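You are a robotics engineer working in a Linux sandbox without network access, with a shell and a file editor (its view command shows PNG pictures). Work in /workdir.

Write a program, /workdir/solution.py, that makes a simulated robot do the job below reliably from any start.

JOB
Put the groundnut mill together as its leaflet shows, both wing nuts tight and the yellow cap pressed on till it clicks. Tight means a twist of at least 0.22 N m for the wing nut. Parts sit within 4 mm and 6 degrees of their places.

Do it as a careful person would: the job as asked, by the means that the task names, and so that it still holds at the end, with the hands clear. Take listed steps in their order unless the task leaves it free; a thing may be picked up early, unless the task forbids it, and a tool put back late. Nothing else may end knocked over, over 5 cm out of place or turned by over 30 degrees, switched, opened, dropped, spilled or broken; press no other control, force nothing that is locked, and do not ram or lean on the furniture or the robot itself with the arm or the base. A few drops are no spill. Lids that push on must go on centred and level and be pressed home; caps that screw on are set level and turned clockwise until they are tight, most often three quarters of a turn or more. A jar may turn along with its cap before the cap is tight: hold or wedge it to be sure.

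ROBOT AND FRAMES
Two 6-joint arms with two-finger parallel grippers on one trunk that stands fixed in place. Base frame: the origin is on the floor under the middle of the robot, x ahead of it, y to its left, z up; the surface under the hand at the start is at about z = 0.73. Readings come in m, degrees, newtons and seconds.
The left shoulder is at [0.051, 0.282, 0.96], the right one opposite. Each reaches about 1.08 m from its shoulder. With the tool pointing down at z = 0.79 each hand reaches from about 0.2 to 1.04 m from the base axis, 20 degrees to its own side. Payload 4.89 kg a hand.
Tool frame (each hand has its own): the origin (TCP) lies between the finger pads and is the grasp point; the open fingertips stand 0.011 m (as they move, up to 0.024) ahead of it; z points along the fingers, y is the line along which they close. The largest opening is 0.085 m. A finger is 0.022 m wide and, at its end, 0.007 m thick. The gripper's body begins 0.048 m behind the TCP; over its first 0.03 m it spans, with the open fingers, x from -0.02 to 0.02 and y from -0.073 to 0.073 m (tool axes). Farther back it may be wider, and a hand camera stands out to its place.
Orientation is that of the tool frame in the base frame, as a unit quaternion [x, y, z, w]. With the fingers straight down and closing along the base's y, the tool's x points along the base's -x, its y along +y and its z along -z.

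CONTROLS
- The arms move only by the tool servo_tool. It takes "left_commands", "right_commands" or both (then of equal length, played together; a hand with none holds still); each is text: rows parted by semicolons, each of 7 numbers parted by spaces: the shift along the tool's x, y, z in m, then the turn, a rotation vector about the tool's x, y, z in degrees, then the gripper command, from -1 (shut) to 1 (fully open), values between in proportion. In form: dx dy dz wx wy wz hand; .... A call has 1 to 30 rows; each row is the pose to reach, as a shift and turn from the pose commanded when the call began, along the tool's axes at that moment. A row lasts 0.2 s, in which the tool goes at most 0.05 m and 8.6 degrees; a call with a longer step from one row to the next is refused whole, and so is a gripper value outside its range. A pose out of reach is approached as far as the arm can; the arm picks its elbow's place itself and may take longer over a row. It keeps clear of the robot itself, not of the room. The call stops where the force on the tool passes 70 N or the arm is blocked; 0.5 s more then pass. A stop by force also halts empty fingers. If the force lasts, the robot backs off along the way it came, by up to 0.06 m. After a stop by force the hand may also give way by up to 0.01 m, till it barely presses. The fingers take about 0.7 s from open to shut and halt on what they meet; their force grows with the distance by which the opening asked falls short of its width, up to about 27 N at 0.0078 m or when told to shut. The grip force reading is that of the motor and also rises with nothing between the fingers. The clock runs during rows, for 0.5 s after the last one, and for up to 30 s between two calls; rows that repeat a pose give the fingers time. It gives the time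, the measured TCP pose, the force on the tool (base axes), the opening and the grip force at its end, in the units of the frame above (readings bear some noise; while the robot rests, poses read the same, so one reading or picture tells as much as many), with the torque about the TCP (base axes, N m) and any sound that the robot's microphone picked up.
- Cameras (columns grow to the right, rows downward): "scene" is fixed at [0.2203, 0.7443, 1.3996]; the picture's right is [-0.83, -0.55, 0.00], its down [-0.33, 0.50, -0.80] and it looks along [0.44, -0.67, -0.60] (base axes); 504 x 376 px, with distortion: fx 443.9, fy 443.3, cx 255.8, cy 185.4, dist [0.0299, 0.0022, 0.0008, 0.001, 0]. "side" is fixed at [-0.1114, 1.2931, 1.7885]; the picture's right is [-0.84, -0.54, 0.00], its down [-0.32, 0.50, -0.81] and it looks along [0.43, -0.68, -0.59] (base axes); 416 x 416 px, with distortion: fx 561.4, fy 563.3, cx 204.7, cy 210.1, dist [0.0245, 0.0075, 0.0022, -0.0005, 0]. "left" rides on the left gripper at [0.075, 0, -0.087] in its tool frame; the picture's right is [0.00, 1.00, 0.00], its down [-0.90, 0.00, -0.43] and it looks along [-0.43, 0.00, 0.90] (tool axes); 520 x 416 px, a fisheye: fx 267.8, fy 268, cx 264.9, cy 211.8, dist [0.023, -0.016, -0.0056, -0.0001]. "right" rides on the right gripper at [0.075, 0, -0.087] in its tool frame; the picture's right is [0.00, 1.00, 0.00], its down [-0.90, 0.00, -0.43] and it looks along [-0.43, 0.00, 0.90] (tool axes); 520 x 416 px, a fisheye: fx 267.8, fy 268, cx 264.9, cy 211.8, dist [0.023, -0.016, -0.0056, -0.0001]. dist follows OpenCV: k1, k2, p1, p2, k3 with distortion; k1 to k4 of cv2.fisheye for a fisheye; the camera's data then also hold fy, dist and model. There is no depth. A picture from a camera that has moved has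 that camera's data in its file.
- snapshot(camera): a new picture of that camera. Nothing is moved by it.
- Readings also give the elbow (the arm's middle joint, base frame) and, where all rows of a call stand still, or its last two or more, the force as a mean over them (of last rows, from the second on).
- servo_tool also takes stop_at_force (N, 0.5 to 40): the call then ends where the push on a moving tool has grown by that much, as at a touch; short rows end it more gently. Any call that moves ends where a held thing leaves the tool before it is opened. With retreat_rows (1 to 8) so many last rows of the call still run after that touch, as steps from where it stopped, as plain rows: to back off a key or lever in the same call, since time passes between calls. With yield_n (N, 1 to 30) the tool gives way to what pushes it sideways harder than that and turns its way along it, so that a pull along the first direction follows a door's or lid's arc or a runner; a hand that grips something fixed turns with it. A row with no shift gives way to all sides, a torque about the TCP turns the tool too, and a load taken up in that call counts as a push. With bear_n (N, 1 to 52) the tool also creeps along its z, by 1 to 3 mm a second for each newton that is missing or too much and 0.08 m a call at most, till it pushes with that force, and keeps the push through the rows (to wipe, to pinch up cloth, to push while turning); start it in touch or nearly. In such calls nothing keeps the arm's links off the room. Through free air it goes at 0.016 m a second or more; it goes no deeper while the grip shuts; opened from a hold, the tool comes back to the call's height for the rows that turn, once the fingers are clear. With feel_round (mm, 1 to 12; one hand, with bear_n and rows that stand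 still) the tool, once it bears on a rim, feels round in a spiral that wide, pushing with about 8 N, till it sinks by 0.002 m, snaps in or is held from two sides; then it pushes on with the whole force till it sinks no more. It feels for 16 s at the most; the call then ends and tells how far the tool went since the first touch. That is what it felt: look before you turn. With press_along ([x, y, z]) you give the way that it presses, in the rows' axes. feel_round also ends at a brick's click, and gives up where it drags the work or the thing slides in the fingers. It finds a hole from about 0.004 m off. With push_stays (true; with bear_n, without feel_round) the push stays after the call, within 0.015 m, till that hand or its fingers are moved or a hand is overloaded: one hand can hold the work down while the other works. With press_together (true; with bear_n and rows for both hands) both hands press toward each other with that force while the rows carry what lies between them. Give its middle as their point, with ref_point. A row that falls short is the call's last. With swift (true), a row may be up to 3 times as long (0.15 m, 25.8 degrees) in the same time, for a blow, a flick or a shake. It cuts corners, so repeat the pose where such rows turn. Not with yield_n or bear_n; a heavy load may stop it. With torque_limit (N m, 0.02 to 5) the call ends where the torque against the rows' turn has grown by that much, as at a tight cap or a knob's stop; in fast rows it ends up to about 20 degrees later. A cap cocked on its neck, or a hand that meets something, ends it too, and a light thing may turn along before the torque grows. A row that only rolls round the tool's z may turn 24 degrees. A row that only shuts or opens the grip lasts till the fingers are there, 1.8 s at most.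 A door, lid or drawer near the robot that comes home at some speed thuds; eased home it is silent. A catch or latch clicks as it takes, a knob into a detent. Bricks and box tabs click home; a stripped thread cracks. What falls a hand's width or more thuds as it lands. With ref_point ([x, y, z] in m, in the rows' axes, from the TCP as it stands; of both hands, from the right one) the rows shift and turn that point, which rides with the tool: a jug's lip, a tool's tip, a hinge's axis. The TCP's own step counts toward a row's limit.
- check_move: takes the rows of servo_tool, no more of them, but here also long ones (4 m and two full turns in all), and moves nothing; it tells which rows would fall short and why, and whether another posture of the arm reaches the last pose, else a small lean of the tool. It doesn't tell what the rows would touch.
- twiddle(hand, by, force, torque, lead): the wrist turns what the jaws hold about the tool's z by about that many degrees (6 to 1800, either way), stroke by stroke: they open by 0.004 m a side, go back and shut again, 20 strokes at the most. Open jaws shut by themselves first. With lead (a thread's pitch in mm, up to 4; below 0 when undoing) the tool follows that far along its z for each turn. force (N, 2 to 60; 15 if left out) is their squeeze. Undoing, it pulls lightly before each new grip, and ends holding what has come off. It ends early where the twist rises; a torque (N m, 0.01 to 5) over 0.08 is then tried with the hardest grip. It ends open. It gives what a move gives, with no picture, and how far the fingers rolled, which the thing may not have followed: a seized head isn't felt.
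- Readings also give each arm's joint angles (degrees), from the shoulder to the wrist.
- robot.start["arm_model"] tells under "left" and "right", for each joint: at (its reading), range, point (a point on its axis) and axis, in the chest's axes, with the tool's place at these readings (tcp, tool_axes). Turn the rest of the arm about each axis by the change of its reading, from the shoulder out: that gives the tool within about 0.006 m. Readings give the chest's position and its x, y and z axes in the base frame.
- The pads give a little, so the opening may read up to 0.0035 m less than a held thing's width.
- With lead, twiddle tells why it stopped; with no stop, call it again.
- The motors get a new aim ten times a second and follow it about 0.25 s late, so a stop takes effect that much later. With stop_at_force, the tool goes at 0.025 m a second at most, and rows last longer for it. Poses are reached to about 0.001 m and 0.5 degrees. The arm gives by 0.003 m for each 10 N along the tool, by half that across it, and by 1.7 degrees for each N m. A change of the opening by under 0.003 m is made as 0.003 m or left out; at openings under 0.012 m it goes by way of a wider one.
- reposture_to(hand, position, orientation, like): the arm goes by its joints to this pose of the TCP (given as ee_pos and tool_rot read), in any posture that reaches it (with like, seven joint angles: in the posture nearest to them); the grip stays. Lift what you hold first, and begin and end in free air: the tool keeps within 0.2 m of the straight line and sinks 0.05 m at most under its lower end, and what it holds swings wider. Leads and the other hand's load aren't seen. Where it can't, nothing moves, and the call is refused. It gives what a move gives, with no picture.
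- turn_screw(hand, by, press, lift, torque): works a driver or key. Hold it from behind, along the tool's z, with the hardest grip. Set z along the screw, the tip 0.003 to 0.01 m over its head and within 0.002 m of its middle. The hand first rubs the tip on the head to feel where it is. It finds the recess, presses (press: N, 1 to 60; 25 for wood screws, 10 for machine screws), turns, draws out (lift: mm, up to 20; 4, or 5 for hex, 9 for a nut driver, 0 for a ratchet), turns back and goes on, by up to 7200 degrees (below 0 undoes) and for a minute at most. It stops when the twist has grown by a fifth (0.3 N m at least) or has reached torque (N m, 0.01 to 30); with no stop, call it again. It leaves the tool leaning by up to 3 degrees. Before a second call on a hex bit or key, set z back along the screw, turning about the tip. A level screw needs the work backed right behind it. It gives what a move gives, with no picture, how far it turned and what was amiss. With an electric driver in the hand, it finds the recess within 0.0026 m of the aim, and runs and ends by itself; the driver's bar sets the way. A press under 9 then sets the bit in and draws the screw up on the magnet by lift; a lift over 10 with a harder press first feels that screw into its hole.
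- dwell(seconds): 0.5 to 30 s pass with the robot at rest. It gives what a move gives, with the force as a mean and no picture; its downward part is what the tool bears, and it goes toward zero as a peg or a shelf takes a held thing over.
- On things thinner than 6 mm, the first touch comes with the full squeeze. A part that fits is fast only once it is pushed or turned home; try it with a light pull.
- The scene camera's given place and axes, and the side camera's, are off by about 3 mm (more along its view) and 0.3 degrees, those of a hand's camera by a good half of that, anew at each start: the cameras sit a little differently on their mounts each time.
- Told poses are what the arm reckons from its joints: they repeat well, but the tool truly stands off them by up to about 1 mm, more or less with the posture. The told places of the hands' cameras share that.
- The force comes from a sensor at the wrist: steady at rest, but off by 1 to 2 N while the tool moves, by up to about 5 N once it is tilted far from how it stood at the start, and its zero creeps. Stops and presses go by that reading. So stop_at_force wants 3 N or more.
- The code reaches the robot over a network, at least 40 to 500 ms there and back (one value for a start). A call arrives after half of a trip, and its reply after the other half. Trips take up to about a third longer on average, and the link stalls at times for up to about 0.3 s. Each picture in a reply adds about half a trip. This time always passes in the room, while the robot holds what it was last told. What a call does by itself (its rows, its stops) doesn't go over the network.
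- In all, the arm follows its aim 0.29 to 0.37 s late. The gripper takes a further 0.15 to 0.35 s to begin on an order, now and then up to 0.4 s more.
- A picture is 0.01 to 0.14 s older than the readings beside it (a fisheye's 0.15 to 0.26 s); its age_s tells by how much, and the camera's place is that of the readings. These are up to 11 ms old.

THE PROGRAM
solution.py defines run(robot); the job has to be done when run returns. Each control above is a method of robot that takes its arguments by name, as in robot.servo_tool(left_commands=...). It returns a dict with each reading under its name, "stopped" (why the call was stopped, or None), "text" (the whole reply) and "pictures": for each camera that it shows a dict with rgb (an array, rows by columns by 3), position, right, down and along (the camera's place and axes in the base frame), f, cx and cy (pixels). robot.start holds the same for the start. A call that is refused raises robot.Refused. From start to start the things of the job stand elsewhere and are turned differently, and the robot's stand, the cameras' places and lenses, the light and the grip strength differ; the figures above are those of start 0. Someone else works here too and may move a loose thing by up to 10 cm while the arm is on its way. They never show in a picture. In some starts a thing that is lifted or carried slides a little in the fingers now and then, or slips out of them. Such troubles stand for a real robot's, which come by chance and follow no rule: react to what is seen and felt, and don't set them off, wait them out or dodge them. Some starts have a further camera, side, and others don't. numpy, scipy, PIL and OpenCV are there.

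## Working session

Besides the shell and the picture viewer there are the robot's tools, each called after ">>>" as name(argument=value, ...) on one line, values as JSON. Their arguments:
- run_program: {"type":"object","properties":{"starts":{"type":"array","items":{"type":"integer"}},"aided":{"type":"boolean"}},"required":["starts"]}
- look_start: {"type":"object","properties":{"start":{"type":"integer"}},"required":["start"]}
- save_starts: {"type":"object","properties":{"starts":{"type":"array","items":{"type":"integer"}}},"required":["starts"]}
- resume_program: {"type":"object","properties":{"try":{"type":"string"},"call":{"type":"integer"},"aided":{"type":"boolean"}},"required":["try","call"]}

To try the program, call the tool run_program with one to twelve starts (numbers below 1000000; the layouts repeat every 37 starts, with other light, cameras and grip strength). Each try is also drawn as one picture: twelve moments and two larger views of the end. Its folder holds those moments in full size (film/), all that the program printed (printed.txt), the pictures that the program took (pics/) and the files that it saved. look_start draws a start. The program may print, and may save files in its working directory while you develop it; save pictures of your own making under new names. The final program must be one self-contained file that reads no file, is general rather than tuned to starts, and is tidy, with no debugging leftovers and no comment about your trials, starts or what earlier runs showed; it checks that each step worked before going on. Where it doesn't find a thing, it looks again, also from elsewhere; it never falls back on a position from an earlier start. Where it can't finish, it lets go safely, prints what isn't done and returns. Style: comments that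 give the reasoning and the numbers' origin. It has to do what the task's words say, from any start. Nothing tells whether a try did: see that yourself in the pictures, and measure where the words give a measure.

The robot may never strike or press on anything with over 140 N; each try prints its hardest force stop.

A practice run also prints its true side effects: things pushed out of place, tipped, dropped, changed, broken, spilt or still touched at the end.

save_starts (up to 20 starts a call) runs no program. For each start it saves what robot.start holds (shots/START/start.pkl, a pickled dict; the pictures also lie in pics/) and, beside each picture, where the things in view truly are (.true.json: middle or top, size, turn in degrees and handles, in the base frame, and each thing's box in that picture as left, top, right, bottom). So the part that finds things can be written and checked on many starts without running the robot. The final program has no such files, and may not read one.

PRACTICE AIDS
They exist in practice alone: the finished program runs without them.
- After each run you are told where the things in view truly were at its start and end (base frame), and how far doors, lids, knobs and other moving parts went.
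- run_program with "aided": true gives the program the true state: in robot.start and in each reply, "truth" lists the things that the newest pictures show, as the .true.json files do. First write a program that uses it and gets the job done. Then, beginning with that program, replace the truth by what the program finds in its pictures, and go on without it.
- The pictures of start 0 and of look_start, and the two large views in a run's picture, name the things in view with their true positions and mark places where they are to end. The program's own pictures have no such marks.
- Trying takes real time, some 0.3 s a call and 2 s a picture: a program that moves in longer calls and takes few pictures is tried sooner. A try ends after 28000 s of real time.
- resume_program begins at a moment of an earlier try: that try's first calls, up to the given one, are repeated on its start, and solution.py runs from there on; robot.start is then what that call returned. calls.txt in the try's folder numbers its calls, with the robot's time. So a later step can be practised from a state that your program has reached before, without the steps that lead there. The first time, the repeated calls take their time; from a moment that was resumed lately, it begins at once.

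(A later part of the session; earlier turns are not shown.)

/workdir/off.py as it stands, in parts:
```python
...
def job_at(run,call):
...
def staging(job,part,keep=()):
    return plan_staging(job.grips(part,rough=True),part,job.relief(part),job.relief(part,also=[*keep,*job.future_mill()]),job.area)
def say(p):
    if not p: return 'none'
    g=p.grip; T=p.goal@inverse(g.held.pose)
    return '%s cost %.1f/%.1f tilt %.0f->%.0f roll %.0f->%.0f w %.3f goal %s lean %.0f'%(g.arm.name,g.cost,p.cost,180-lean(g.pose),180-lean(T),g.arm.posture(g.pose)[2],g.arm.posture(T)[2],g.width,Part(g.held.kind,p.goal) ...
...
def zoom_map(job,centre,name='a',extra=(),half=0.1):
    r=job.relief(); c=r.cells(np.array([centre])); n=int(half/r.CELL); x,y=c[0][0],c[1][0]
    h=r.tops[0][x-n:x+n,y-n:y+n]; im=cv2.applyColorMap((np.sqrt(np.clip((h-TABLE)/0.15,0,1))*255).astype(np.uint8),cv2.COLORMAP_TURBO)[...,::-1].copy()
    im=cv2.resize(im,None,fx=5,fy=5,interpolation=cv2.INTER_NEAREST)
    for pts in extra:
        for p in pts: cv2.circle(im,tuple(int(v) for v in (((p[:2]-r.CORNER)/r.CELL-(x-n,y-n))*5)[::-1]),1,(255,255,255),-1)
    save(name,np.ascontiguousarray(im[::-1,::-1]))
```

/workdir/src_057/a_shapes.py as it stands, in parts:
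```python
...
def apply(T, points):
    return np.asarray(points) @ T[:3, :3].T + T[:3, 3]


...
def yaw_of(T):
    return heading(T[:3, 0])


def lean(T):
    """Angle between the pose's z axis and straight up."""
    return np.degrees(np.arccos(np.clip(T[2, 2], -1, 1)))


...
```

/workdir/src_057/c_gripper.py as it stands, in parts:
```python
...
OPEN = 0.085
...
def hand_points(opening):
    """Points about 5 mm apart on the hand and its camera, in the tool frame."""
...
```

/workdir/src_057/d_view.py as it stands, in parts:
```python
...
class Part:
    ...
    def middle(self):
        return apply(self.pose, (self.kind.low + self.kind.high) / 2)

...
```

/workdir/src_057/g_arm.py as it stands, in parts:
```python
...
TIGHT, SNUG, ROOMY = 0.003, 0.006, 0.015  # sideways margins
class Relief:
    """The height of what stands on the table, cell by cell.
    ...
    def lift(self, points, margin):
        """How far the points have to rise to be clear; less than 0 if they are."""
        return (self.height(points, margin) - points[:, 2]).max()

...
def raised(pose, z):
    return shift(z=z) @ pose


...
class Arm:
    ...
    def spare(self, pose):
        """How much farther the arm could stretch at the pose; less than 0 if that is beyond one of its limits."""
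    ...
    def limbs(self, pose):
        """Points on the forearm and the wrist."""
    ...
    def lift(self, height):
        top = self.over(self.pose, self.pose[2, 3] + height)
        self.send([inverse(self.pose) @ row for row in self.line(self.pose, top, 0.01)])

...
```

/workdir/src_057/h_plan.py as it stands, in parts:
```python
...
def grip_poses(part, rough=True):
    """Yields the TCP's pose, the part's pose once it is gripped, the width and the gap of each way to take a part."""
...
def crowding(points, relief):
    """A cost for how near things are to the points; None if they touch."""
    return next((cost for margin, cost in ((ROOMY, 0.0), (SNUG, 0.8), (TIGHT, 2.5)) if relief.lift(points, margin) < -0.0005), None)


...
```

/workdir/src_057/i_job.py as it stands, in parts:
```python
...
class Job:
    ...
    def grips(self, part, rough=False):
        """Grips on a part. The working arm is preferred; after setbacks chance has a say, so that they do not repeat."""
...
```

```bash
cd /workdir; cat src/g_arm.py
```

```text
# --------------------------------------------------------------------------------------- obstacles

TIGHT, SNUG, ROOMY = 0.003, 0.006, 0.015  # sideways margins


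class Relief:
    """The height of what stands on the table, cell by cell.

    Each thing counts as a column down to the table, so a hand that is clear at some pose can also come
    and go straight from above.
    """
    CORNER, CELL, SIZE = np.array([0.0, -0.8]), 0.0015, np.array([900, 1200])

    def __init__(self, *clouds):
        points = np.vstack([np.empty((0, 3)), *clouds])
        self.tops = {0: np.full(self.SIZE, TABLE, np.float32)}
        np.maximum.at(self.tops[0], self.cells(points), points[:, 2])

    def cells(self, points):
        return tuple(np.clip(((points[:, :2] - self.CORNER) / self.CELL).astype(int), 0, self.SIZE - 1).T)

    def height_map(self, margin):
        if margin not in self.tops:
            size = 2 * round(margin / self.CELL) + 1
            self.tops[margin] = cv2.dilate(self.tops[0], cv2.getStructuringElement(cv2.MORPH_ELLIPSE, (size, size)))
        return self.tops[margin]

    def height(self, points, margin):
        return self.height_map(margin)[self.cells(points)]

    def lift(self, points, margin):
        """How far the points have to rise to be clear; less than 0 if they are."""
        return (self.height(points, margin) - points[:, 2]).max()

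    def exposure(self, points):
        """From 0 to 1, how much stands near each point that a falling part could knock over or be caught in."""
        return np.minimum((self.height(points, 2 * ROOMY) - TABLE) / 0.03, 1)


# -------------------------------------------------------------------------------------------- arms
# The links' sizes are those of robot.start['arm_model'].

UPPER_ARM, FOREARM = 0.425, 0.392
SPAN = 0.809  # shoulder to the forearm's end, with the elbow still bent by 16 degrees
SLACK = 0.004  # by which a pose on the way may lie beyond that; of the angles below it stands for 3 degrees
WRIST = 0.242  # from the TCP back to the wrist
WRIST_AHEAD, WRIST_ASIDE = 0.100, 0.134  # from the forearm's end to the wrist
MOST_ROLL = 168  # the last joint ends at 175
MOST_FOLD = 48  # of the hand toward the forearm's side; at 58 degrees they touch, and the arm swerves to get clear
MOST_TILT = 63  # beyond this the wrist comes too near the table
WAITING = np.array((0.45, 0.5, 1.08))  # where the left hand is out of the way; the right one opposite
BRISK, STEADY, SLOW, CREEP = 0.04, 0.025, 0.005, 0.003  # per row of 0.2 s


def raised(pose, z):
    return shift(z=z) @ pose


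def carried(opening, load):
    """The points of a hand and of what it holds, in the tool frame."""
    return np.vstack([hand_points(opening), *([load.skin] if load else [])])


def block(low, high):
    """Points on a block's faces, so close that the spindle's tip, widened by SNUG, cannot pass between them."""
    points = np.stack(np.meshgrid(*[np.linspace(a, b, 2 + int((b - a) / 0.0125)) for a, b in zip(low, high)]), -1).reshape(-1, 3)
    return points[((points == low) | (points == high)).any(axis=1)]


ANY_OPENING = np.vstack([hand_points(0.0), hand_points(OPEN)])
# Blocks round the forearm's front and the two wrist links, each from its outer joint; x runs along the link.
LINKS = (block((-0.25, -0.07, -0.06), (0.047, 0.07, 0.0)), block((-0.16, -0.05, -0.047), (-0.05, 0.05, 0.047)),
         block((-0.05, -0.047, -0.06), (0.047, 0.047, 0.095)))


class Arm:
    def __init__(self, robot, name):
        self.robot, self.name, self.side = robot, name, 1 if name == 'left' else -1
        self.shoulder = np.add(robot.start['chest position'], robot.start['arm_model'][name]['point'][0])
        self.wood = np.array([165.0, 125.0, 108.0])
        self.asked = OPEN
        self.load = None  # the part in the fingers, its pose in the tool frame
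        self.snapped = False
        self.read(robot.start)
        self.mount = inverse(self.pose) @ camera_pose(robot.start['pictures'][name])

    def read(self, reply):
        self.pose = shift(*reply[f'{self.name}_ee_pos'])
        self.pose[:3, :3] = Rotation.from_quat(reply[f'{self.name}_tool_rot']).as_matrix()
        self.opening = np.clip(reply[f'{self.name}_grip_width'], 0, OPEN)
        self.twist = np.dot(reply[f'{self.name}_moment'], self.pose[:3, 2])
        self.level_push = np.r_[reply[f'{self.name}_force'][:2], reply[f'{self.name}_moment'][2]]  # along x and y, and about z
        self.snapped |= 'heard: snap' in reply['text']

    @property
    def held(self):
        return Part(self.load.kind, self.pose @ self.load.pose)

    @property
    def foot(self):
        """The height of the held part's foot over the table."""
        return self.held.pose[2, 3] - TABLE

    def look(self):
        return note_view(self, self.robot.snapshot(camera=self.name))  #dbg
        return View(self.robot.snapshot(camera=self.name)['pictures'][self.name], self)

    # What the arm can reach, and where its links are then

    def posture(self, pose):
        """The level direction of the arm's plane, the forearm's end, and the last joint's angle (anticlockwise)."""
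        z = pose[:3, 2]
        out = pose[:3, 3] - WRIST * z - self.shoulder
        facing = np.arctan2(out[1], out[0]) + self.side * np.arcsin(min(1, WRIST_ASIDE / length(out[:2])))
        ahead, left = np.array([np.cos(facing), np.sin(facing), 0]), np.array([-np.sin(facing), np.cos(facing), 0])
        link = unit(np.cross(z, left))
        end = self.shoulder + out - WRIST_AHEAD * link + self.side * WRIST_ASIDE * left
        return ahead, end, -np.degrees(np.arctan2(link @ pose[:3, 1], -link @ pose[:3, 0]))

    def spare(self, pose):
        """How much farther the arm could stretch at the pose; less than 0 if that is beyond one of its limits."""
        ahead, end, roll = self.posture(pose)
        fold = self.side * np.degrees(np.arcsin(np.cross(UP, ahead) @ pose[:3, 2]))
        degrees = min(MOST_ROLL - abs(roll), MOST_FOLD - fold, MOST_TILT - 180 + lean(pose))
        # The forearm's end keeps off the shoulder and the trunk, and the hand off the place where the other one waits.
        hand = apply(pose, [0 * UP, -WRIST * UP]) - WAITING * (1, -self.side, 1)
        limit = min(degrees * SLACK / 3, (end - self.shoulder) @ ahead - 0.18, length(end[:2]) - 0.38, *length(hand[:, :2]) - 0.22)
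        return limit if limit < 0 else SPAN - length(end - self.shoulder)

    def limbs(self, pose):
        """Points on the forearm and the wrist."""
        ahead, end, _ = self.posture(pose)
        out = end - self.shoulder
        span = min(length(out), SPAN)
        rise = np.arctan2(out[2], out @ ahead) + np.arccos((UPPER_ARM ** 2 + span ** 2 - FOREARM ** 2) / (2 * UPPER_ARM * span))
        elbow = self.shoulder + UPPER_ARM * (np.cos(rise) * ahead + np.sin(rise) * UP)
        left, wrist = np.cross(UP, ahead), apply(pose, -WRIST * UP)
        link = unit(np.cross(pose[:3, 2], left))
        frames = (end, unit(end - elbow), left), (wrist, link, left), (wrist, link, np.cross(pose[:3, 2], link))
        return np.vstack([at + points @ (x, y, np.cross(x, y)) for points, (at, x, y) in zip(LINKS, frames)])

    def aimed(self, position, roll):
        """The pose with the fingers down at the position, rolled from the arm's plane."""
        facing = heading(self.posture(shift(*position) @ DOWN)[0])
        return shift(*position) @ turn(UP, facing + roll) @ DOWN

    def drawn_in(self, position, roll):
        """Like aimed, but nearer to the shoulder if the position is out of reach."""
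        inward = unit((self.shoulder - position) * (1, 1, 0))
        poses = (self.aimed(position + way * inward, roll) for way in np.arange(0, 0.5, 0.005))
        return next((pose for pose in poses if self.spare(pose) > 0.002), self.aimed(position, roll))

    def leaned(self, pose, pivot=0.0):
        """The pose, leaning outward as little as brings it within reach (a degree gains 4 mm), or None.

        It turns about the point that lies pivot ahead of the TCP.
        """
        about, axis = shift(*apply(pose, pivot * UP)), np.cross(self.posture(pose)[0], UP)
        poses = (about @ turn(axis, degrees) @ inverse(about) @ pose for degrees in range(25))
        return next((pose for pose in poses if self.spare(pose) >= 0), None)

    def over(self, pose, z):
        """The pose raised to the height z, or as near to it as the arm reaches."""
        poses = (raised(pose, rise) for rise in np.linspace(max(0, z - pose[2, 3]), 0, 12))
        return next((high for high in poses if self.spare(high) > -SLACK), pose)

    # Paths

    def split(self, pose):
        """Position, tilt (a level rotation vector) and yaw, the yaw counted as the last joint has to turn."""
        tilt = unit(np.cross(pose[:3, 2], UP)) * (180 - lean(pose))
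        ahead, _, roll = self.posture(pose)
        about = heading(ahead) + roll
        return np.r_[pose[:3, 3], tilt, about + wrap(heading(-(turn(tilt, -1) @ pose)[:3, 0]) - about)]

    def line(self, start, goal, pace):
        """Poses after start up to goal; a row may turn by 8.6 degrees."""
        a, b = self.split(start), self.split(goal)

        def divided(rows):
            return [shift(*p[:3]) @ turn(p[3:6], 1) @ turn(UP, p[6]) @ DOWN for p in np.linspace(a, b, rows + 1)]

        turned = 4 * max(itertools.starmap(angle_between, itertools.pairwise(divided(4))))
        return divided(1 + int(max(length((b - a)[:3]) / pace, turned / 7.8)))[1:]

    def bypasses(self, ends, relief):
        """Some places by way of which a load passes over bare table, neither near its front edge nor out of reach."""
        places = grid(ends.min(0) - 0.12 * (X + Y), ends.max(0) + 0.12 * (X + Y), 0.03)[:, :, 0].reshape(-1, 3)
        reach = max(0.8, *length((ends - self.shoulder)[:, :2]))
        places = places[(places[:, 0] > min(0.55, *ends[:, 0])) & (length((places - self.shoulder)[:, :2]) < reach)]
        exposures = [np.mean([relief.exposure(points) for points in np.linspace(places, end, 20)], axis=0) for end in ends]
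        costs = sum(length((places - end)[:, :2]) * (1 + 4 * exposure) for end, exposure in zip(ends, exposures))
        return places[np.argsort(costs)[:12:3]]

    def route(self, start, goal, relief, body, low):
        """Poses from above start to above goal at which the body's points clear the relief, or None.

        An empty hand stays high. A load stays low, and goes round things rather than over them.
        """
        level = (min if low else max)(start[2, 3], goal[2, 3])

        def least_height(pose):
            return pose[2, 3] + 0.012 + max(relief.lift(apply(pose, body), ROOMY), relief.lift(self.limbs(pose), ROOMY))

        def cleared(pose, least):
            high = self.over(raised(pose, least - pose[2, 3]), level)
            if self.spare(high) > -SLACK:
                return high
            for _ in range(3):
                high = self.leaned(raised(pose, least - pose[2, 3]))
                if high is None or least_height(high) < least + 0.002:
                    return high
                least = least_height(high)
            return None

        def by_way_of(place):
            first, second = length((ends - place)[:, :2])
            via = straight[round((len(straight) - 1) * first / (first + second))].copy()
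            via[:2, 3] = place[:2]
            return self.line(start, via, STEADY) + self.line(via, goal, STEADY)

        straight, ends = self.line(start, goal, STEADY), np.array([start[:3, 3], goal[:3, 3]])
        across, inward = unit(np.cross(ends[1] - ends[0], UP)), unit((self.shoulder - ends.mean(0)) * (1, 1, 0))
        places = [*ends.mean(0) + (0.1 * across, -0.1 * across, 0.08 * inward, 0.16 * inward)]
        routes = []
        for poses in itertools.chain([straight], map(by_way_of, [*self.bypasses(ends, relief), *places] if low else places)):
            poses = [start, *poses]
            # The arm rounds corners, so it rises a row early; and it does not dip between two obstacles.
            need = ndimage.maximum_filter1d([least_height(pose) for pose in poses], 3)
            need = np.minimum(np.maximum.accumulate(need), np.maximum.accumulate(need[::-1])[::-1])
            poses = list(map(cleared, poses, need))
            if all(pose is not None for pose in poses):
                if not low:
                    return poses
                track = np.array(poses)[:, :3, 3]
                routes.append(((track[:, 2] - level + 0.05 + 0.2 * relief.exposure(track)).sum(), poses))
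        return min(routes, key=lambda r: r[0])[1] if routes else None

    # Moves

    def send(self, steps, **options):
        """Plays steps that are given in the tool frame. Returns whether one of the options ended the call."""
        command, width = 2 * self.asked / OPEN - 1, self.opening
        rows = [(*T[:3, 3], *Rotation.from_matrix(T[:3, :3]).as_rotvec(degrees=True), command) for T in steps]
        text = '; '.join(' '.join(f'{value:.5f}' for value in row) for row in rows)
        try:
            reply = self.robot.servo_tool(**{f'{self.name}_commands': text}, **options)
        except self.robot.Refused as why:
            raise Retry(f'a move was refused ({why})')
        self.read(reply)
        note_call(self, steps, options, reply)  #dbg
        why = reply['stopped'] or ''
        if self.load and ('left the tool' in why or self.opening < 0.0015):
            kind, self.load = self.load.kind, None
            self.set_fingers(min(round(width + 0.014, 3), OPEN))  # lest they catch it again by some corner
            raise Retry(f'the {kind.name} slipped out of the fingers')
        if 'blocked' in why or 'its limit' in why:
            raise Retry(f'the {self.name} arm met something')
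        return bool(why)

    def follow(self, poses, pace, **options):
        """Goes through the poses, and returns whether it stopped at a touch.

        Steps are taken from the measured pose, so each call also makes up for what the last one missed.
        """
        rows = [row for a, b in itertools.pairwise([self.pose, *poses]) for row in self.line(a, b, pace)]
        rows += rows[-1:] * 2  # the arm is 0.3 s behind its aim, and a picture another 0.2 s
        while rows:
            # A row's turn is told as a rotation vector, which is unique only below half a turn.
            count = (np.cumsum(list(map(angle_between, [self.pose, *rows], rows[:30]))) < 175).sum()
            if self.send([inverse(self.pose) @ row for row in rows[:count]], **options):
                return True
            rows = rows[count:]
        short = length((self.pose - poses[-1])[:3, 3]) > 0.005
        if short and 'stop_at_force' not in options:  # a touch in the last rows is not always told
            raise Retry(f'the {self.name} arm fell short')
        return short

    def bring(self, poses, pace, **options):
        """Like follow, for poses of the held part."""
        return self.follow([pose @ inverse(self.load.pose) for pose in poses], pace, **options)

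    def travel(self, goal, relief, opening=OPEN, **guard):
        """Up, across and down to the goal; by touch where it comes down close beside something.

        An empty hand takes on the given opening once it is up.
        """
        def go(poses, pace, **options):
            if self.follow(poses, pace, **options):
                raise Retry(f'the {self.name} hand met something')

        shape = carried(round(self.opening, 3) if self.load else opening, self.load)
        poses = self.route(self.pose, goal, relief, shape if self.load else ANY_OPENING, self.load is not None)
        if poses is None:
            raise Retry(f'the {self.name} arm has no free way')
        if poses[0][2, 3] > self.pose[2, 3] + 0.003:
            go([self.over(self.pose, poses[0][2, 3]), poses[0]], STEADY, **guard)
        if not self.load:
            self.asked = opening
        go([*poses, self.over(goal, poses[-1][2, 3])], STEADY if self.load else BRISK, **guard)
        left = self.pose[2, 3] - goal[2, 3]
        close = np.clip(relief.lift(apply(goal, shape), SNUG) + 0.006, 0, max(0, left))
        if abs(left - close) > 0.002:
            go([raised(goal, close)], STEADY, **guard)
        if close > 0.002:
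            go([goal], SLOW, stop_at_force=8)

    def settle(self, goal):
        """The joints have about 0.5 mm of slack, so the hand comes to an exact pose from the same side each time."""
        back = self.over(shift(y=0.002 * self.side) @ goal, goal[2, 3] + 0.008)
        self.follow([back, back, self.over(goal, goal[2, 3] + 0.006), goal], STEADY)

    def lift(self, height):
        top = self.over(self.pose, self.pose[2, 3] + height)
        self.send([inverse(self.pose) @ row for row in self.line(self.pose, top, 0.01)])

    def touch(self, depth, pace=CREEP, force=4):
        """Straight down by depth; returns whether it met something on the way."""
        return self.follow([raised(self.pose, -depth)], pace, stop_at_force=force)

    def press(self, force, rows, **options):
        return self.send([np.eye(4)] * rows, bear_n=force, press_along=list(-self.pose[2, :3]), **options)

    def roll(self, degrees, pace=22, sink=0.0, **options):
        """Turns about the tool's z (clockwise, seen from above) and sinks meanwhile."""
        shares = np.linspace(0, 1, 1 + int(np.ceil(abs(degrees) / pace)))[1:]
        return self.send([shift(*-sink * s * self.pose[2, :3]) @ turn(UP, degrees * s) for s in (*shares, 1, 1)], **options)

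    def swing(self, pivot, *angles):
        """Turns about the z axis of the pivot, to each of the angles in turn."""
        grip = inverse(pivot) @ self.pose
        for a, b in itertools.pairwise((0, *angles)):
            self.follow([pivot @ turn(UP, angle) @ grip for angle in np.linspace(a, b, 2 + int(abs(b - a) / 5))[1:]], STEADY)

    def set_fingers(self, opening):
        if opening != self.asked:
            self.asked = opening
            self.send([np.eye(4)] * 4)
```

```bash
cd /workdir; grep -n "STEP\|RETRY\|FOUND" runs/057_start451/log.txt | cut -c1-260 | head -60
```

```text
1:   0.0 STEP 0 survey 0 bush
33:  82.4 FOUND 
53:  82.4 STEP 54 advance 0 bush
66: 140.0 RETRY  why the bush is not where it was  cpu 34
67: 140.0 STEP 65 recover 0 bush
98: 220.0 FOUND 
118: 220.0 STEP 117 advance 0 bush
153: 301.9 STEP 146 advance 1 pan
178: 348.6 STEP 166 advance 2 spindle
215: 417.1 STEP 196 advance 3 burr
244: 470.8 STEP 219 advance 4 worm
278: 540.1 STEP 247 advance 5 spacer
306: 589.2 STEP 268 advance 6 spacer
333: 641.0 STEP 289 advance 7 plate
364: 693.6 STEP 314 advance 8 hopper
393: 751.9 STEP 338 advance 9 spacer
429: 827.3 STEP 367 advance 10 spacer
454: 873.2 STEP 387 advance 11 bridge
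475: 919.0 RETRY  why the bridge slipped out of the fingers  cpu 76
476: 919.0 STEP 405 recover 11 bridge
507: 998.9 FOUND 
527: 998.9 STEP 457 advance 11 bridge
566:1073.5 STEP 489 advance 12 wing nut
590:1114.0 STEP 508 advance 12 wing nut
685:1298.4 STEP 587 advance 13 wing nut
686:1298.4 RETRY  why the wing nut cannot be taken  cpu 89
687:1298.4 STEP 587 recover 13 wing nut
718:1379.2 FOUND 
738:1379.2 STEP 639 advance 13 wing nut
739:1379.2 RETRY  why the wing nut cannot be taken  cpu 99
740:1379.2 STEP 639 recover 13 wing nut
770:1463.0 FOUND 
790:1463.0 STEP 690 advance 13 wing nut
791:1463.0 RETRY  why the wing nut cannot be taken  cpu 108
792:1463.0 STEP 690 recover 13 wing nut
822:1547.5 FOUND 
842:1547.5 STEP 741 advance 13 wing nut
843:1547.5 RETRY  why there is no way to put the wing nut in  cpu 119
844:1547.5 STEP 741 recover 13 wing nut
874:1633.4 FOUND 
894:1633.4 STEP 792 advance 13 wing nut
895:1633.4 RETRY  why the wing nut cannot be taken  cpu 126
896:1633.4 STEP 792 recover 13 wing nut
926:1715.7 FOUND 
946:1715.7 STEP 843 advance 13 wing nut
947:1715.7 RETRY  why the wing nut cannot be taken  cpu 136
948:1715.7 STEP 843 recover 13 wing nut
978:1800.4 FOUND 
997:1800.4 STEP 894 advance 13 wing nut
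998:1800.4 RETRY  why the wing nut is not to be seen  cpu 146
999:1800.4 STEP 894 recover 13 wing nut
1037:1897.4 FOUND 
1056:1897.4 STEP 951 advance 13 wing nut
1057:1897.4 RETRY  why the wing nut is not to be seen  cpu 157
```

```bash
cd /workdir; cat src/a_shapes.py src/b_parts.py src/c_gripper.py
```

```text
"""Assembles the groundnut mill in the order of its leaflet.

The hand cameras find every part by fitting a solid model of it to the pictures. A planner chooses
arm, grip and path against those models and a stereo map of everything else on the table. Each part
is lowered by touch and checked in its seat before the next one is fetched; a part that was moved,
dropped or cannot be reached is found again, stood upright or brought nearer.

Lengths are in metres, angles in degrees, poses are 4 x 4 matrices in the base frame.
"""
import collections
import contextlib
import copy
import functools
import itertools

import cv2
import numpy as np
from scipy import ndimage
from scipy.spatial import Delaunay, cKDTree
from scipy.spatial.transform import Rotation

TABLE = 0.730
X, Y, UP = np.eye(3)
inverse = np.linalg.inv  # not the transpose, with which rounding errors would grow from fit to fit


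class Retry(Exception):
    """A step did not work, but can be tried again after a new look."""


class GiveUp(Exception):
    """The job cannot be finished."""


# ------------------------------------------------------------------------------------------ poses

def shift(x=0.0, y=0.0, z=0.0):
    T = np.eye(4)
    T[:3, 3] = x, y, z
    return T


def turn(axis, degrees):
    T = np.eye(4)
    T[:3, :3] = cv2.Rodrigues(np.radians(degrees) * np.asarray(axis, float))[0]
    return T


def apply(T, points):
    return np.asarray(points) @ T[:3, :3].T + T[:3, 3]


def nudge(T, step):
    """T shifted by step[:3] and turned about its own origin by step[3:] (radians), in its own axes."""
    return T @ shift(*step[:3]) @ turn(np.degrees(step[3:]), 1)


def heading(vector):
    return np.degrees(np.arctan2(vector[1], vector[0]))


def yaw_of(T):
    return heading(T[:3, 0])


def lean(T):
    """Angle between the pose's z axis and straight up."""
    return np.degrees(np.arccos(np.clip(T[2, 2], -1, 1)))


def angle_between(A, B):
    return np.degrees(np.arccos(np.clip(((A[:3, :3] * B[:3, :3]).sum() - 1) / 2, -1, 1)))


def wrap(angle, period=360):
    return (angle + period / 2) % period - period / 2


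def length(vectors):
    return np.linalg.norm(vectors, axis=-1)


def unit(vectors):
    return vectors / (length(vectors)[..., None] + 1e-12)


# ----------------------------------------------------------------------------------------- solids

def outline(corners, z, spacing):
    """Points along a closed level polygon, with the unit direction of its sides there."""
    points, directions = [], []
    for a, b in zip(corners, np.roll(corners, -1, axis=0)):
        n = max(1, round(length(b - a) / spacing))
        points.append(a + np.outer((np.arange(n) + 0.5) / n, b - a))
        directions.append(np.tile(unit(b - a), (n, 1)))
    points, directions = np.vstack(points), np.vstack(directions)
    return np.c_[points, np.full(len(points), z)], np.c_[directions, np.zeros(len(points))]


class Box:
    def __init__(self, x, y, z):
        self.low, self.high = np.transpose([x, y, z])

    def distance(self, points):
        """Signed distance, negative inside."""
        q = np.abs(points - (self.low + self.high) / 2) - (self.high - self.low) / 2
        return length(np.maximum(q, 0)) + np.minimum(q.max(-1), 0)

    def rims(self, spacing):
        (x0, y0, z0), (x1, y1, z1) = self.low, self.high
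        corners = np.array([[x0, y0], [x1, y0], [x1, y1], [x0, y1]])
        return [outline(corners, z, spacing) for z in (z0, z1)]

    def flanks(self, eye, spacing):
        return []


class Round:
    """A cylinder, cone or tube along z. Radii are one number or (bottom, top); a hexagon's is to its flats."""

    def __init__(self, radius, z, bore=0.0, x=0.0, hexagon=False, hex_bore=False):
        self.radius, self.bore = np.resize(radius, 2), np.resize(bore, 2)
        self.z, self.centre, self.hexagon, self.hex_bore = z, np.array([x, 0.0]), hexagon, hex_bore
        r = self.radius.max() / (np.cos(np.pi / 6) if hexagon else 1)
        self.low, self.high = np.array([x - r, -r, z[0]]), np.array([x + r, r, z[1]])

    def distance(self, points):
        x, y, z = points[..., 0] - self.centre[0], points[..., 1], points[..., 2]
        round_r = np.hypot(x, y)
        hex_r = np.maximum(abs(x), abs(x) / 2 + abs(y) * np.cos(np.pi / 6)) if self.hexagon or self.hex_bore else 0
        side = (hex_r if self.hexagon else round_r) - np.interp(z, self.z, self.radius)
        if self.bore[0] or self.bore[1]:
            side = np.maximum(side, np.interp(z, self.z, self.bore) - (hex_r if self.hex_bore else round_r))
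        end = np.maximum(self.z[0] - z, z - self.z[1])
        return np.hypot(np.maximum(side, 0), np.maximum(end, 0)) + np.minimum(np.maximum(side, end), 0)

    def corners(self, r, hexagon, spacing):
        n = 6 if hexagon else max(12, round(2 * np.pi * r / spacing))
        a = (np.arange(n) + 0.5) * 2 * np.pi / n
        return self.centre + r / np.cos(np.pi / n) * np.c_[np.cos(a), np.sin(a)]

    def rims(self, spacing):
        """A hexagonal bore gets three times the points: it alone tells how its part is turned."""
        circles = (self.radius, self.hexagon, spacing), (self.bore, self.hex_bore, spacing / (3 if self.hex_bore else 1))
        return [outline(self.corners(r, hexagon, step), z, step) for radii, hexagon, step in circles for r, z in zip(radii, self.z) if r]

    def flanks(self, eye, spacing):
        """The straight lines at which the side turns away from the eye; of a hexagon, its six corners."""
        (r0, r1), (z0, z1) = self.radius, self.z
        if self.hexagon:
            ends = [(c, c) for c in self.corners(r0, True, spacing)]
        else:
            away = eye[:2] - self.centre
            cosine = (r0 + (r1 - r0) * (eye[2] - z0) / (z1 - z0)) / (length(away) + 1e-9)
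            angles = np.radians(heading(away)) + np.arccos(cosine) * np.array([-1, 1]) if abs(cosine) < 1 else []
            ends = [self.centre + np.outer((r0, r1), (np.cos(a), np.sin(a))) for a in angles]
        n = max(1, round((z1 - z0) / spacing))
        t = (np.arange(n)[:, None] + 0.5) / n
        lines = [(np.append(a, z0), np.append(b, z1)) for a, b in ends]
        return [(a + t * (b - a), np.tile(unit(b - a), (n, 1))) for a, b in lines]


class Shape:
    """A union of solids."""

    def __init__(self, *solids):
        self.solids = solids
        self.low = np.min([s.low for s in solids], axis=0)
        self.high = np.max([s.high for s in solids], axis=0)

    def distance(self, points):
        return np.min([s.distance(points) for s in self.solids], axis=0)

    def hides(self, points, eye):
        """Which points the shape screens from the eye; each ray is sampled where it crosses a solid's box."""
        ray = eye - points + 1e-12
        start = 0.0012 / length(ray)
        hidden = np.zeros(len(points), bool)
        for s in self.solids:
            a, b = (s.low - points) / ray, (s.high - points) / ray
            enter, leave = np.maximum(np.minimum(a, b).max(1), start), np.minimum(np.maximum(a, b).min(1), 1)
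            k = np.flatnonzero((leave > enter) & ~hidden)
            if len(k):
                t = np.linspace(enter[k], leave[k], 12, axis=1)
                hidden[k] = (s.distance(points[k, None] + t[..., None] * ray[k, None]) < -0.0002).any(1)
        return hidden


def grid(low, high, spacing):
    """The points of a regular grid that is centred in a box, as an array with one axis per coordinate."""
    axes = [(a + b) / 2 + spacing * (np.arange(n) - (n - 1) / 2)
            for a, b in zip(low, high) for n in [int((b - a) / spacing) + 1]]
    return np.stack(np.meshgrid(*axes, indexing='ij'), -1)


class Kind(Shape):
    """One kind of part, standing as it does in the mill with its foot at z = 0.

    period is the turn about z after which it looks the same (0 if it is round); rests are the ways in
    which it can lie on a table, as an axis and the angle by which it is tipped about it. coloured is
    the piece of it that shows its colour while it stands, where that is not the whole.
    """

    def __init__(self, name, colour, period, solids, rests=(), coloured=None):
        super().__init__(*solids)
        self.name, self.colour, self.period, self.coloured = name, colour, period, coloured or self
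        self.rests = [np.eye(4)] + [turn(*rest) for rest in rests]
        self.height = self.high[2]
        self.spacing = np.clip(length(self.high - self.low) / 40, 0.0012, 0.0025)

        # A rim is an edge of the union where just one of four probes round it lies inside.
        points, directions = map(np.vstack, zip(*[rim for s in solids for rim in s.rims(self.spacing)]))
        out = np.cross(directions, UP)
        inside = sum(self.distance(points + 0.0004 * (a * out + b * UP / 2)) < 0 for a in (-1, 1) for b in (-1, 1))
        self.rim_points, self.rim_directions = points[inside == 1], directions[inside == 1]

        # The skin stands for the part among obstacles: its rims, and a point per 4 mm cell of its faces.
        points = np.vstack([grid(s.low, s.high, 0.0015).reshape(-1, 3) for s in solids])
        points = points[abs(self.distance(points) + 0.0007) < 0.0008]
        self.skin = np.vstack([self.rim_points, points[np.unique(points // 0.004, axis=0, return_index=True)[1]]])

    def edges(self, eye):
        """Points and directions of the edges that an eye (in the part's frame) may see."""
        flanks = [f for s in self.solids for f in s.flanks(eye, self.spacing)]
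        points, directions = map(np.vstack, zip((self.rim_points, self.rim_directions), *flanks))
        return points, directions


# ------------------------------------------------------------------------------------------ parts
# Sizes were measured on the parts, with the hand cameras and the fingers' opening.

POSTS = (-0.068, 0.068)
ON_SIDE, UPSIDE_DOWN = (Y, 90), (Y, 180)


def bar(hub, bore, arm):
    """The plate and the bridge: a ring with two arms that end in eyes for the posts."""
    z = (0.0003, 0.0114)
    return [Round(hub, z, bore), Box((bore + 0.002, 0.060), (-arm, arm), z), Box((-0.060, -bore - 0.002), (-arm, arm), z),
            *[Round(0.0128, z, 0.0044, x) for x in POSTS]]


BASE = Kind('base', 'red', 180, [Box((-0.0873, 0.0873), (-0.0573, 0.0573), (0, 0.0122)), Round(0.0203, (0.0122, 0.043), 0.011),
                                 *[Round(0.0035, (0.0122, 0.1864), x=x) for x in POSTS]],
            coloured=Box((-0.0875, 0.0875), (-0.0575, 0.0575), (0.006, 0.014)))
PAN = Kind('pan', 'steel', 0, [Round((0.0494, 0.050), (0, 0.0337), 0.0466), Round(0.048, (0, 0.003), 0.021),
                               Round(0.0235, (0, 0.0262), 0.0209)], [UPSIDE_DOWN], Round(0.050, (0.028, 0.035)))
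BUSH = Kind('bush', 'yellow', 0, [Round(0.010, (0, 0.0343), 0.0063), Round((0.0153, 0.0159), (0.026, 0.0354), 0.0076)],
            [(Y, 77), UPSIDE_DOWN])
SPINDLE = Kind('spindle', 'steel', 60, [Round(0.0058, (0, 0.034)), Round(0.0128, (0.0345, 0.040)),
                                        Round(0.0066, (0.040, 0.173), hexagon=True), Round(0.0046, (0.173, 0.191), hexagon=True),
                                        Round(0.0029, (0.191, 0.2008))],
               [(Y, a) for a in (93, 83, 73, 103, 113)], Round(0.013, (0.038, 0.043)))
BURR = Kind('burr', 'dark', 60, [Round(0.029, (0.0003, 0.0147), 0.0067, hex_bore=True)])
WORM = Kind('worm', 'steel', 60, [Round((0.0115, 0.0105), (0.001, 0.0395), 0.0067, hex_bore=True)], [ON_SIDE])
SPACER = Kind('spacer', 'dark', 0, [Round(0.0087, (0, 0.0638), 0.0044)], [ON_SIDE, (Y, 70)])
PLATE = Kind('plate', 'red', 180, bar(0.0357, 0.018, 0.0098))
HOPPER = Kind('hopper', 'steel', 0, [Round(0.0152, (0, 0.009), 0.014), Round((0.0152, 0.044), (0.009, 0.047), (0.014, 0.0412)),
                                     Round(0.0441, (0.047, 0.0598), 0.0412)], [(Y, 59), UPSIDE_DOWN], Round(0.0445, (0.050, 0.061)))
BRIDGE = Kind('bridge', 'blue', 180, bar(0.0158, 0.0083, 0.0089))
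NUT = Kind('wing nut', 'yellow', 180, [Round(0.0085, (0, 0.0098), 0.004), Box((-0.0194, -0.010), (-0.0019, 0.0019), (0.007, 0.0173)),
                                       Box((0.010, 0.0194), (-0.0019, 0.0019), (0.007, 0.0173))], [(X, 125), UPSIDE_DOWN])
CRANK = Kind('crank', 'dark', 360, [Round(0.013, (0, 0.0164), 0.0046, hex_bore=True), Box((0.010, 0.096), (-0.0076, 0.0076), (0, 0.0063)),
                                    Round(0.011, (0.0063, 0.058), x=0.0855)], [(X, 92), (X, -92)],
             Shape(Round(0.013, (0, 0.016)), Box((0, 0.075), (-0.007, 0.007), (0, 0.006))))
CAP = Kind('cap', 'yellow', 0, [Round(0.0109, (0, 0.012), 0.003), Round(0.0109, (0.012, 0.0172))], [ON_SIDE, UPSIDE_DOWN])
# The board in which the spindle stands, with a peg for a spacer at each corner.
HOLDER = Kind('holder', None, 90, [Box((-0.061, 0.061), (-0.061, 0.061), (0, 0.012)), Round(0.0157, (0.012, 0.040), 0.0065),
                                   *[Box(x, y, (0.012, 0.028)) for x, y in itertools.product([(-0.047, -0.041), (0.041, 0.047)], repeat=2)]])


# ---------------------------------------------------------------------------------------- gripper

OPEN = 0.085
PALM = 0.048  # from the TCP back to the gripper's body
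PAD = 0.011  # half a finger's width
CAMERA = Box((-0.056, 0.098), (-0.017, 0.017), (-0.116, -0.08))  # with its bracket
SIGHT = np.linspace((0.075, 0, -0.087), (0, 0, 0.01), 40)  # from the lens to the fingertips
DOWN = turn(Y, 180)


def fingertip(opening):
    """How far the tips stand ahead of the TCP: they swing on 57.5 mm links, from 11 mm open to 24 mm shut."""
    return np.sqrt(0.0575 ** 2 - (opening / 2 - 0.0057) ** 2) - 0.0333


class Link:
    """A finger link: a flat bar with round ends between two (y, z) points."""

    def __init__(self, a, b, radius, half_width):
        self.a, self.b, self.radius, self.half_width = np.array(a), np.array(b), radius, half_width
        self.low = np.r_[-half_width, np.minimum(a, b) - radius]
        self.high = np.r_[half_width, np.maximum(a, b) + radius]

    def distance(self, points):
        p, along = points[..., 1:] - self.a, self.b - self.a
        side = length(p - np.clip(p @ along / (along @ along), 0, 1)[..., None] * along) - self.radius
        end = abs(points[..., 0]) - self.half_width
        return np.hypot(np.maximum(side, 0), np.maximum(end, 0)) + np.minimum(np.maximum(side, end), 0)


def gripper(opening):
    """The hand in the tool frame, without its camera; sizes from the task's text and the hand's own pictures."""
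    tip, face = fingertip(opening), opening / 2
    swing = np.arcsin(0.0368 / 0.0575) - np.arcsin((face - 0.0057) / 0.0575)
    knuckle = np.array([face + 0.0078, tip - 0.048])
    back = knuckle + (0.018, -0.0035)
    elbow = np.array([0.0306, -0.0837]) + 0.0318 * np.array([np.cos(swing - 0.13), np.sin(swing - 0.13)])
    solids = [Box((-0.02, 0.02), (-0.03, 0.03), (-0.1, -PALM)), Round(0.038, (-0.15, -0.078))]
    for side in (-1, 1):
        m = np.array([side, 1])
        solids += [Box((-0.011, 0.011), sorted(side * np.array([face, face + 0.007])), (tip - 0.0375, tip)),
                   Link(m * (face + 0.007, tip - 0.012), m * knuckle, 0.005, 0.007),
                   Link(m * knuckle, m * back, 0.006, 0.008),
                   Link(m * (0.0135, -0.0772), m * knuckle, 0.006, 0.02),
                   Link(m * elbow, m * back, 0.006, 0.014),
                   Link(m * (0.0306, -0.0837), m * elbow, 0.007, 0.014)]
    return Shape(*solids)


@functools.cache
def hand_points(opening):
    """Points about 5 mm apart on the hand and its camera, in the tool frame."""
    points = []
    for solid in (*gripper(opening).solids, CAMERA):
        axes = [np.linspace(a, b, 2 + int((b - a) / 0.005)) for a, b in zip(solid.low, solid.high)]
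        block = np.stack(np.meshgrid(*axes), -1).reshape(-1, 3)
        points.append(block[abs(solid.distance(block) + 0.0015) < 0.0025])
    return np.vstack(points)


class FingerEdges:
    """The edges of the wide open fingers that the hand's own camera shows, in the tool frame."""
    ENDS = np.array([[(0.0113, 0.0491, -0.0235), (0.0113, 0.0491, 0.0065)], [(0.0113, 0.0440, -0.0235), (0.0113, 0.0440, 0.0065)],
                     [(0.0108, 0.0440, 0.0079), (0.0108, 0.0490, 0.0079)], [(0.0113, 0.0450, -0.0269), (0.0113, 0.0490, -0.0269)],
                     [(0.0063, 0.0425, 0.0105), (-0.0057, 0.0425, 0.0105)], [(-0.0107, 0.0426, 0.0035), (-0.0107, 0.0426, -0.0175)]])

    def edges(self, eye):
        ends = np.vstack([self.ENDS, self.ENDS * (1, -1, 1)])
        return np.vstack([np.linspace(a, b, 10) for a, b in ends]), np.repeat(unit(ends[:, 1] - ends[:, 0]), 10, axis=0)

    def hides(self, points, eye):
        return np.zeros(len(points), bool)


FINGER_EDGES = FingerEdges()
```

```bash
cd /workdir; cat > t_451b.py <<'EOF'
from off import *
job=job_at('057_start451',166)
for p in job.parts: print(p.kind.name, p.middle.round(3), round(yaw_of(p.pose)), round(lean(p.pose)), p in job.hemmed_in)
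nut=[p for p in job.hemmed_in]
for part in nut:
    g=job.grips(part,rough=True); print(part.kind.name,len(g))
    for x in sorted(g,key=lambda g:g.cost)[:8]: print('  ',x.arm.name,round(x.cost,1),'tilt',round(180-lean(x.pose)),x.width)
    print(say(staging(job,part)))
    # why
    import collections
    why=collections.Counter()
    relief=job.relief(part); own=Relief(part.skin)
    for pose,pp,width,gap in grip_poses(part):
        opening=min(round(width+2*gap,3),OPEN); pts=apply(pose,hand_points(opening))
        c=crowding(pts,relief)
        for arm in job.arms:
            sp=arm.spare(pose); limb=relief.lift(arm.limbs(pose),SNUG)>0
            hover=np.clip(own.lift(pts,ROOMY)+0.02,0.035,0.07); highest=raised(pose,max(hover,relief.lift(pts,ROOMY)+0.012))
            if sp>-0.03: print(arm.name,'w',width,'tilt %.0f'%(180-lean(pose)),'crowd',c,'own %.4f'%own.lift(pts,TIGHT/2),'spare %.3f'%sp,'limb',limb,'high %.3f'%arm.spare(highest), 'lift %.4f'%relief.lift(pts,TIGHT))
    zoom_map(job,part.middle,'a',half=0.15)
EOF
python3 t_451b.py
```

```text
base [0.865 0.075 0.823] 90 0 False
bush [0.865 0.075 0.767] 1 0 False
pan [0.865 0.075 0.761] -15 0 False
plate [0.748 0.072 0.736] 91 0 False
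bridge [0.646 0.065 0.736] 82 0 False
hopper [0.748 0.324 0.76 ] 0 0 False
burr [0.642 0.216 0.737] 0 0 False
crank [ 0.687 -0.092  0.759] -99 0 False
worm [0.729 0.218 0.749] -1 0 False
spindle [ 0.915 -0.145  0.842] 8 0 False
cap [ 0.791 -0.041  0.739] 0 0 False
wing nut [ 0.813 -0.124  0.739] 136 0 False
wing nut [0.997 0.091 0.739] -3 0 True
spacer [0.968 0.014 0.762] 0 0 False
spacer [ 0.924 -0.037  0.762] 0 0 False
spacer [0.704 0.118 0.762] 0 0 False
spacer [0.726 0.069 0.774] 0 0 False
holder [ 0.914 -0.144  0.75 ] 1 0 False
wing nut 0
none
left w 0.0164 tilt 15 crowd 0.0 own -0.0042 spare -0.015 limb False high -0.016 lift -0.0042
left w 0.0164 tilt 30 crowd None own -0.0041 spare 0.033 limb True high 0.034 lift 0.0042
left w 0.0164 tilt 45 crowd None own -0.0040 spare 0.063 limb True high 0.070 lift 0.0388
left w 0.0164 tilt 0 crowd 0.0 own -0.0042 spare -0.005 limb False high -0.005 lift -0.0042
left w 0.0164 tilt 15 crowd None own -0.0042 spare -0.006 limb False high -0.006 lift 0.0435
left w 0.0164 tilt 15 crowd 0.0 own -0.0042 spare -0.005 limb False high -0.005 lift -0.0042
left w 0.0164 tilt 30 crowd None own -0.0041 spare -0.008 limb False high -0.008 lift 0.0791
left w 0.0164 tilt 30 crowd 0.0 own -0.0041 spare -0.005 limb True high -0.005 lift -0.0041
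left w 0.0164 tilt 45 crowd None own -0.0040 spare -0.009 limb True high -0.009 lift 0.1127
left w 0.0164 tilt 45 crowd None own -0.0040 spare -0.006 limb True high -0.006 lift 0.0024
left w 0.0164 tilt 15 crowd 0.0 own -0.0045 spare -0.025 limb False high -0.027 lift -0.0045
left w 0.0164 tilt 30 crowd None own -0.0044 spare 0.014 limb False high 0.015 lift 0.0042
left w 0.0164 tilt 45 crowd None own -0.0043 spare 0.037 limb True high 0.041 lift 0.0388
right w 0.0164 tilt 45 crowd None own -0.0043 spare -0.008 limb True high -0.003 lift 0.0388
right w 0.0164 tilt 0 crowd 0.0 own -0.0046 spare -0.010 limb False high -0.010 lift -0.0046
right w 0.0164 tilt 15 crowd None own -0.0045 spare -0.010 limb False high -0.010 lift 0.0391
left w 0.0164 tilt 15 crowd 0.0 own -0.0045 spare -0.025 limb False high -0.027 lift -0.0045
right w 0.0164 tilt 15 crowd 0.0 own -0.0045 spare -0.009 limb True high -0.009 lift -0.0045
right w 0.0164 tilt 30 crowd None own -0.0044 spare -0.011 limb False high -0.011 lift 0.0804
left w 0.0164 tilt 30 crowd None own -0.0044 spare 0.014 limb False high 0.015 lift 0.0013
right w 0.0164 tilt 30 crowd None own -0.0044 spare -0.010 limb True high -0.010 lift 0.0013
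right w 0.0164 tilt 45 crowd None own -0.0043 spare -0.012 limb True high -0.012 lift 0.1162
left w 0.0164 tilt 45 crowd None own -0.0043 spare 0.037 limb True high 0.040 lift 0.0130
right w 0.0164 tilt 45 crowd None own -0.0043 spare -0.011 limb True high -0.011 lift 0.0130
left w 0.0164 tilt 15 crowd 0.8 own -0.0045 spare -0.013 limb False high -0.020 lift -0.0045
left w 0.0164 tilt 30 crowd None own -0.0044 spare 0.039 limb True high 0.032 lift 0.1284
left w 0.0164 tilt 45 crowd None own -0.0043 spare 0.071 limb True high 0.074 lift 0.1708
left w 0.0164 tilt 0 crowd 0.0 own -0.0046 spare -0.000 limb False high -0.000 lift -0.0046
left w 0.0164 tilt 15 crowd None own -0.0045 spare -0.002 limb False high -0.002 lift 0.0208
left w 0.0164 tilt 15 crowd 0.0 own -0.0045 spare -0.013 limb False high -0.014 lift -0.0045
left w 0.0164 tilt 30 crowd None own -0.0044 spare -0.004 limb False high -0.004 lift 0.0861
left w 0.0164 tilt 30 crowd 0.0 own -0.0044 spare -0.000 limb True high -0.000 lift -0.0044
left w 0.0164 tilt 45 crowd None own -0.0043 spare -0.007 limb True high -0.007 lift 0.1217
left w 0.0164 tilt 45 crowd None own -0.0043 spare -0.002 limb True high -0.002 lift 0.0856
left w 0.0164 tilt 30 crowd 2.5 own -0.0048 spare -0.015 limb True high -0.022 lift -0.0025
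left w 0.0164 tilt 45 crowd None own -0.0046 spare -0.002 limb True high -0.005 lift 0.1549
right w 0.0164 tilt 45 crowd None own -0.0046 spare -0.004 limb True high -0.002 lift 0.1549
right w 0.0164 tilt 30 crowd None own -0.0048 spare -0.000 limb False high -0.000 lift 0.0581
left w 0.0164 tilt 30 crowd 0.0 own -0.0048 spare -0.015 limb True high -0.015 lift -0.0048
right w 0.0164 tilt 45 crowd None own -0.0046 spare -0.004 limb True high -0.004 lift 0.0945
left w 0.0164 tilt 45 crowd None own -0.0046 spare -0.002 limb True high 0.002 lift 0.0059
right w 0.0164 tilt 45 crowd None own -0.0046 spare -0.004 limb True high 0.002 lift 0.0059
left w 0.0164 tilt 15 crowd 0.0 own -0.0050 spare -0.018 limb False high -0.019 lift -0.0050
left w 0.0164 tilt 30 crowd 0.0 own -0.0048 spare 0.030 limb True high 0.031 lift -0.0048
left w 0.0164 tilt 45 crowd 0.8 own -0.0046 spare 0.061 limb True high 0.066 lift -0.0046
left w 0.0164 tilt 15 crowd 0.0 own -0.0050 spare -0.018 limb False high -0.019 lift -0.0050
left w 0.0164 tilt 30 crowd 0.0 own -0.0048 spare 0.030 limb True high 0.031 lift -0.0048
left w 0.0164 tilt 45 crowd 0.8 own -0.0046 spare 0.061 limb True high 0.066 lift -0.0046
```

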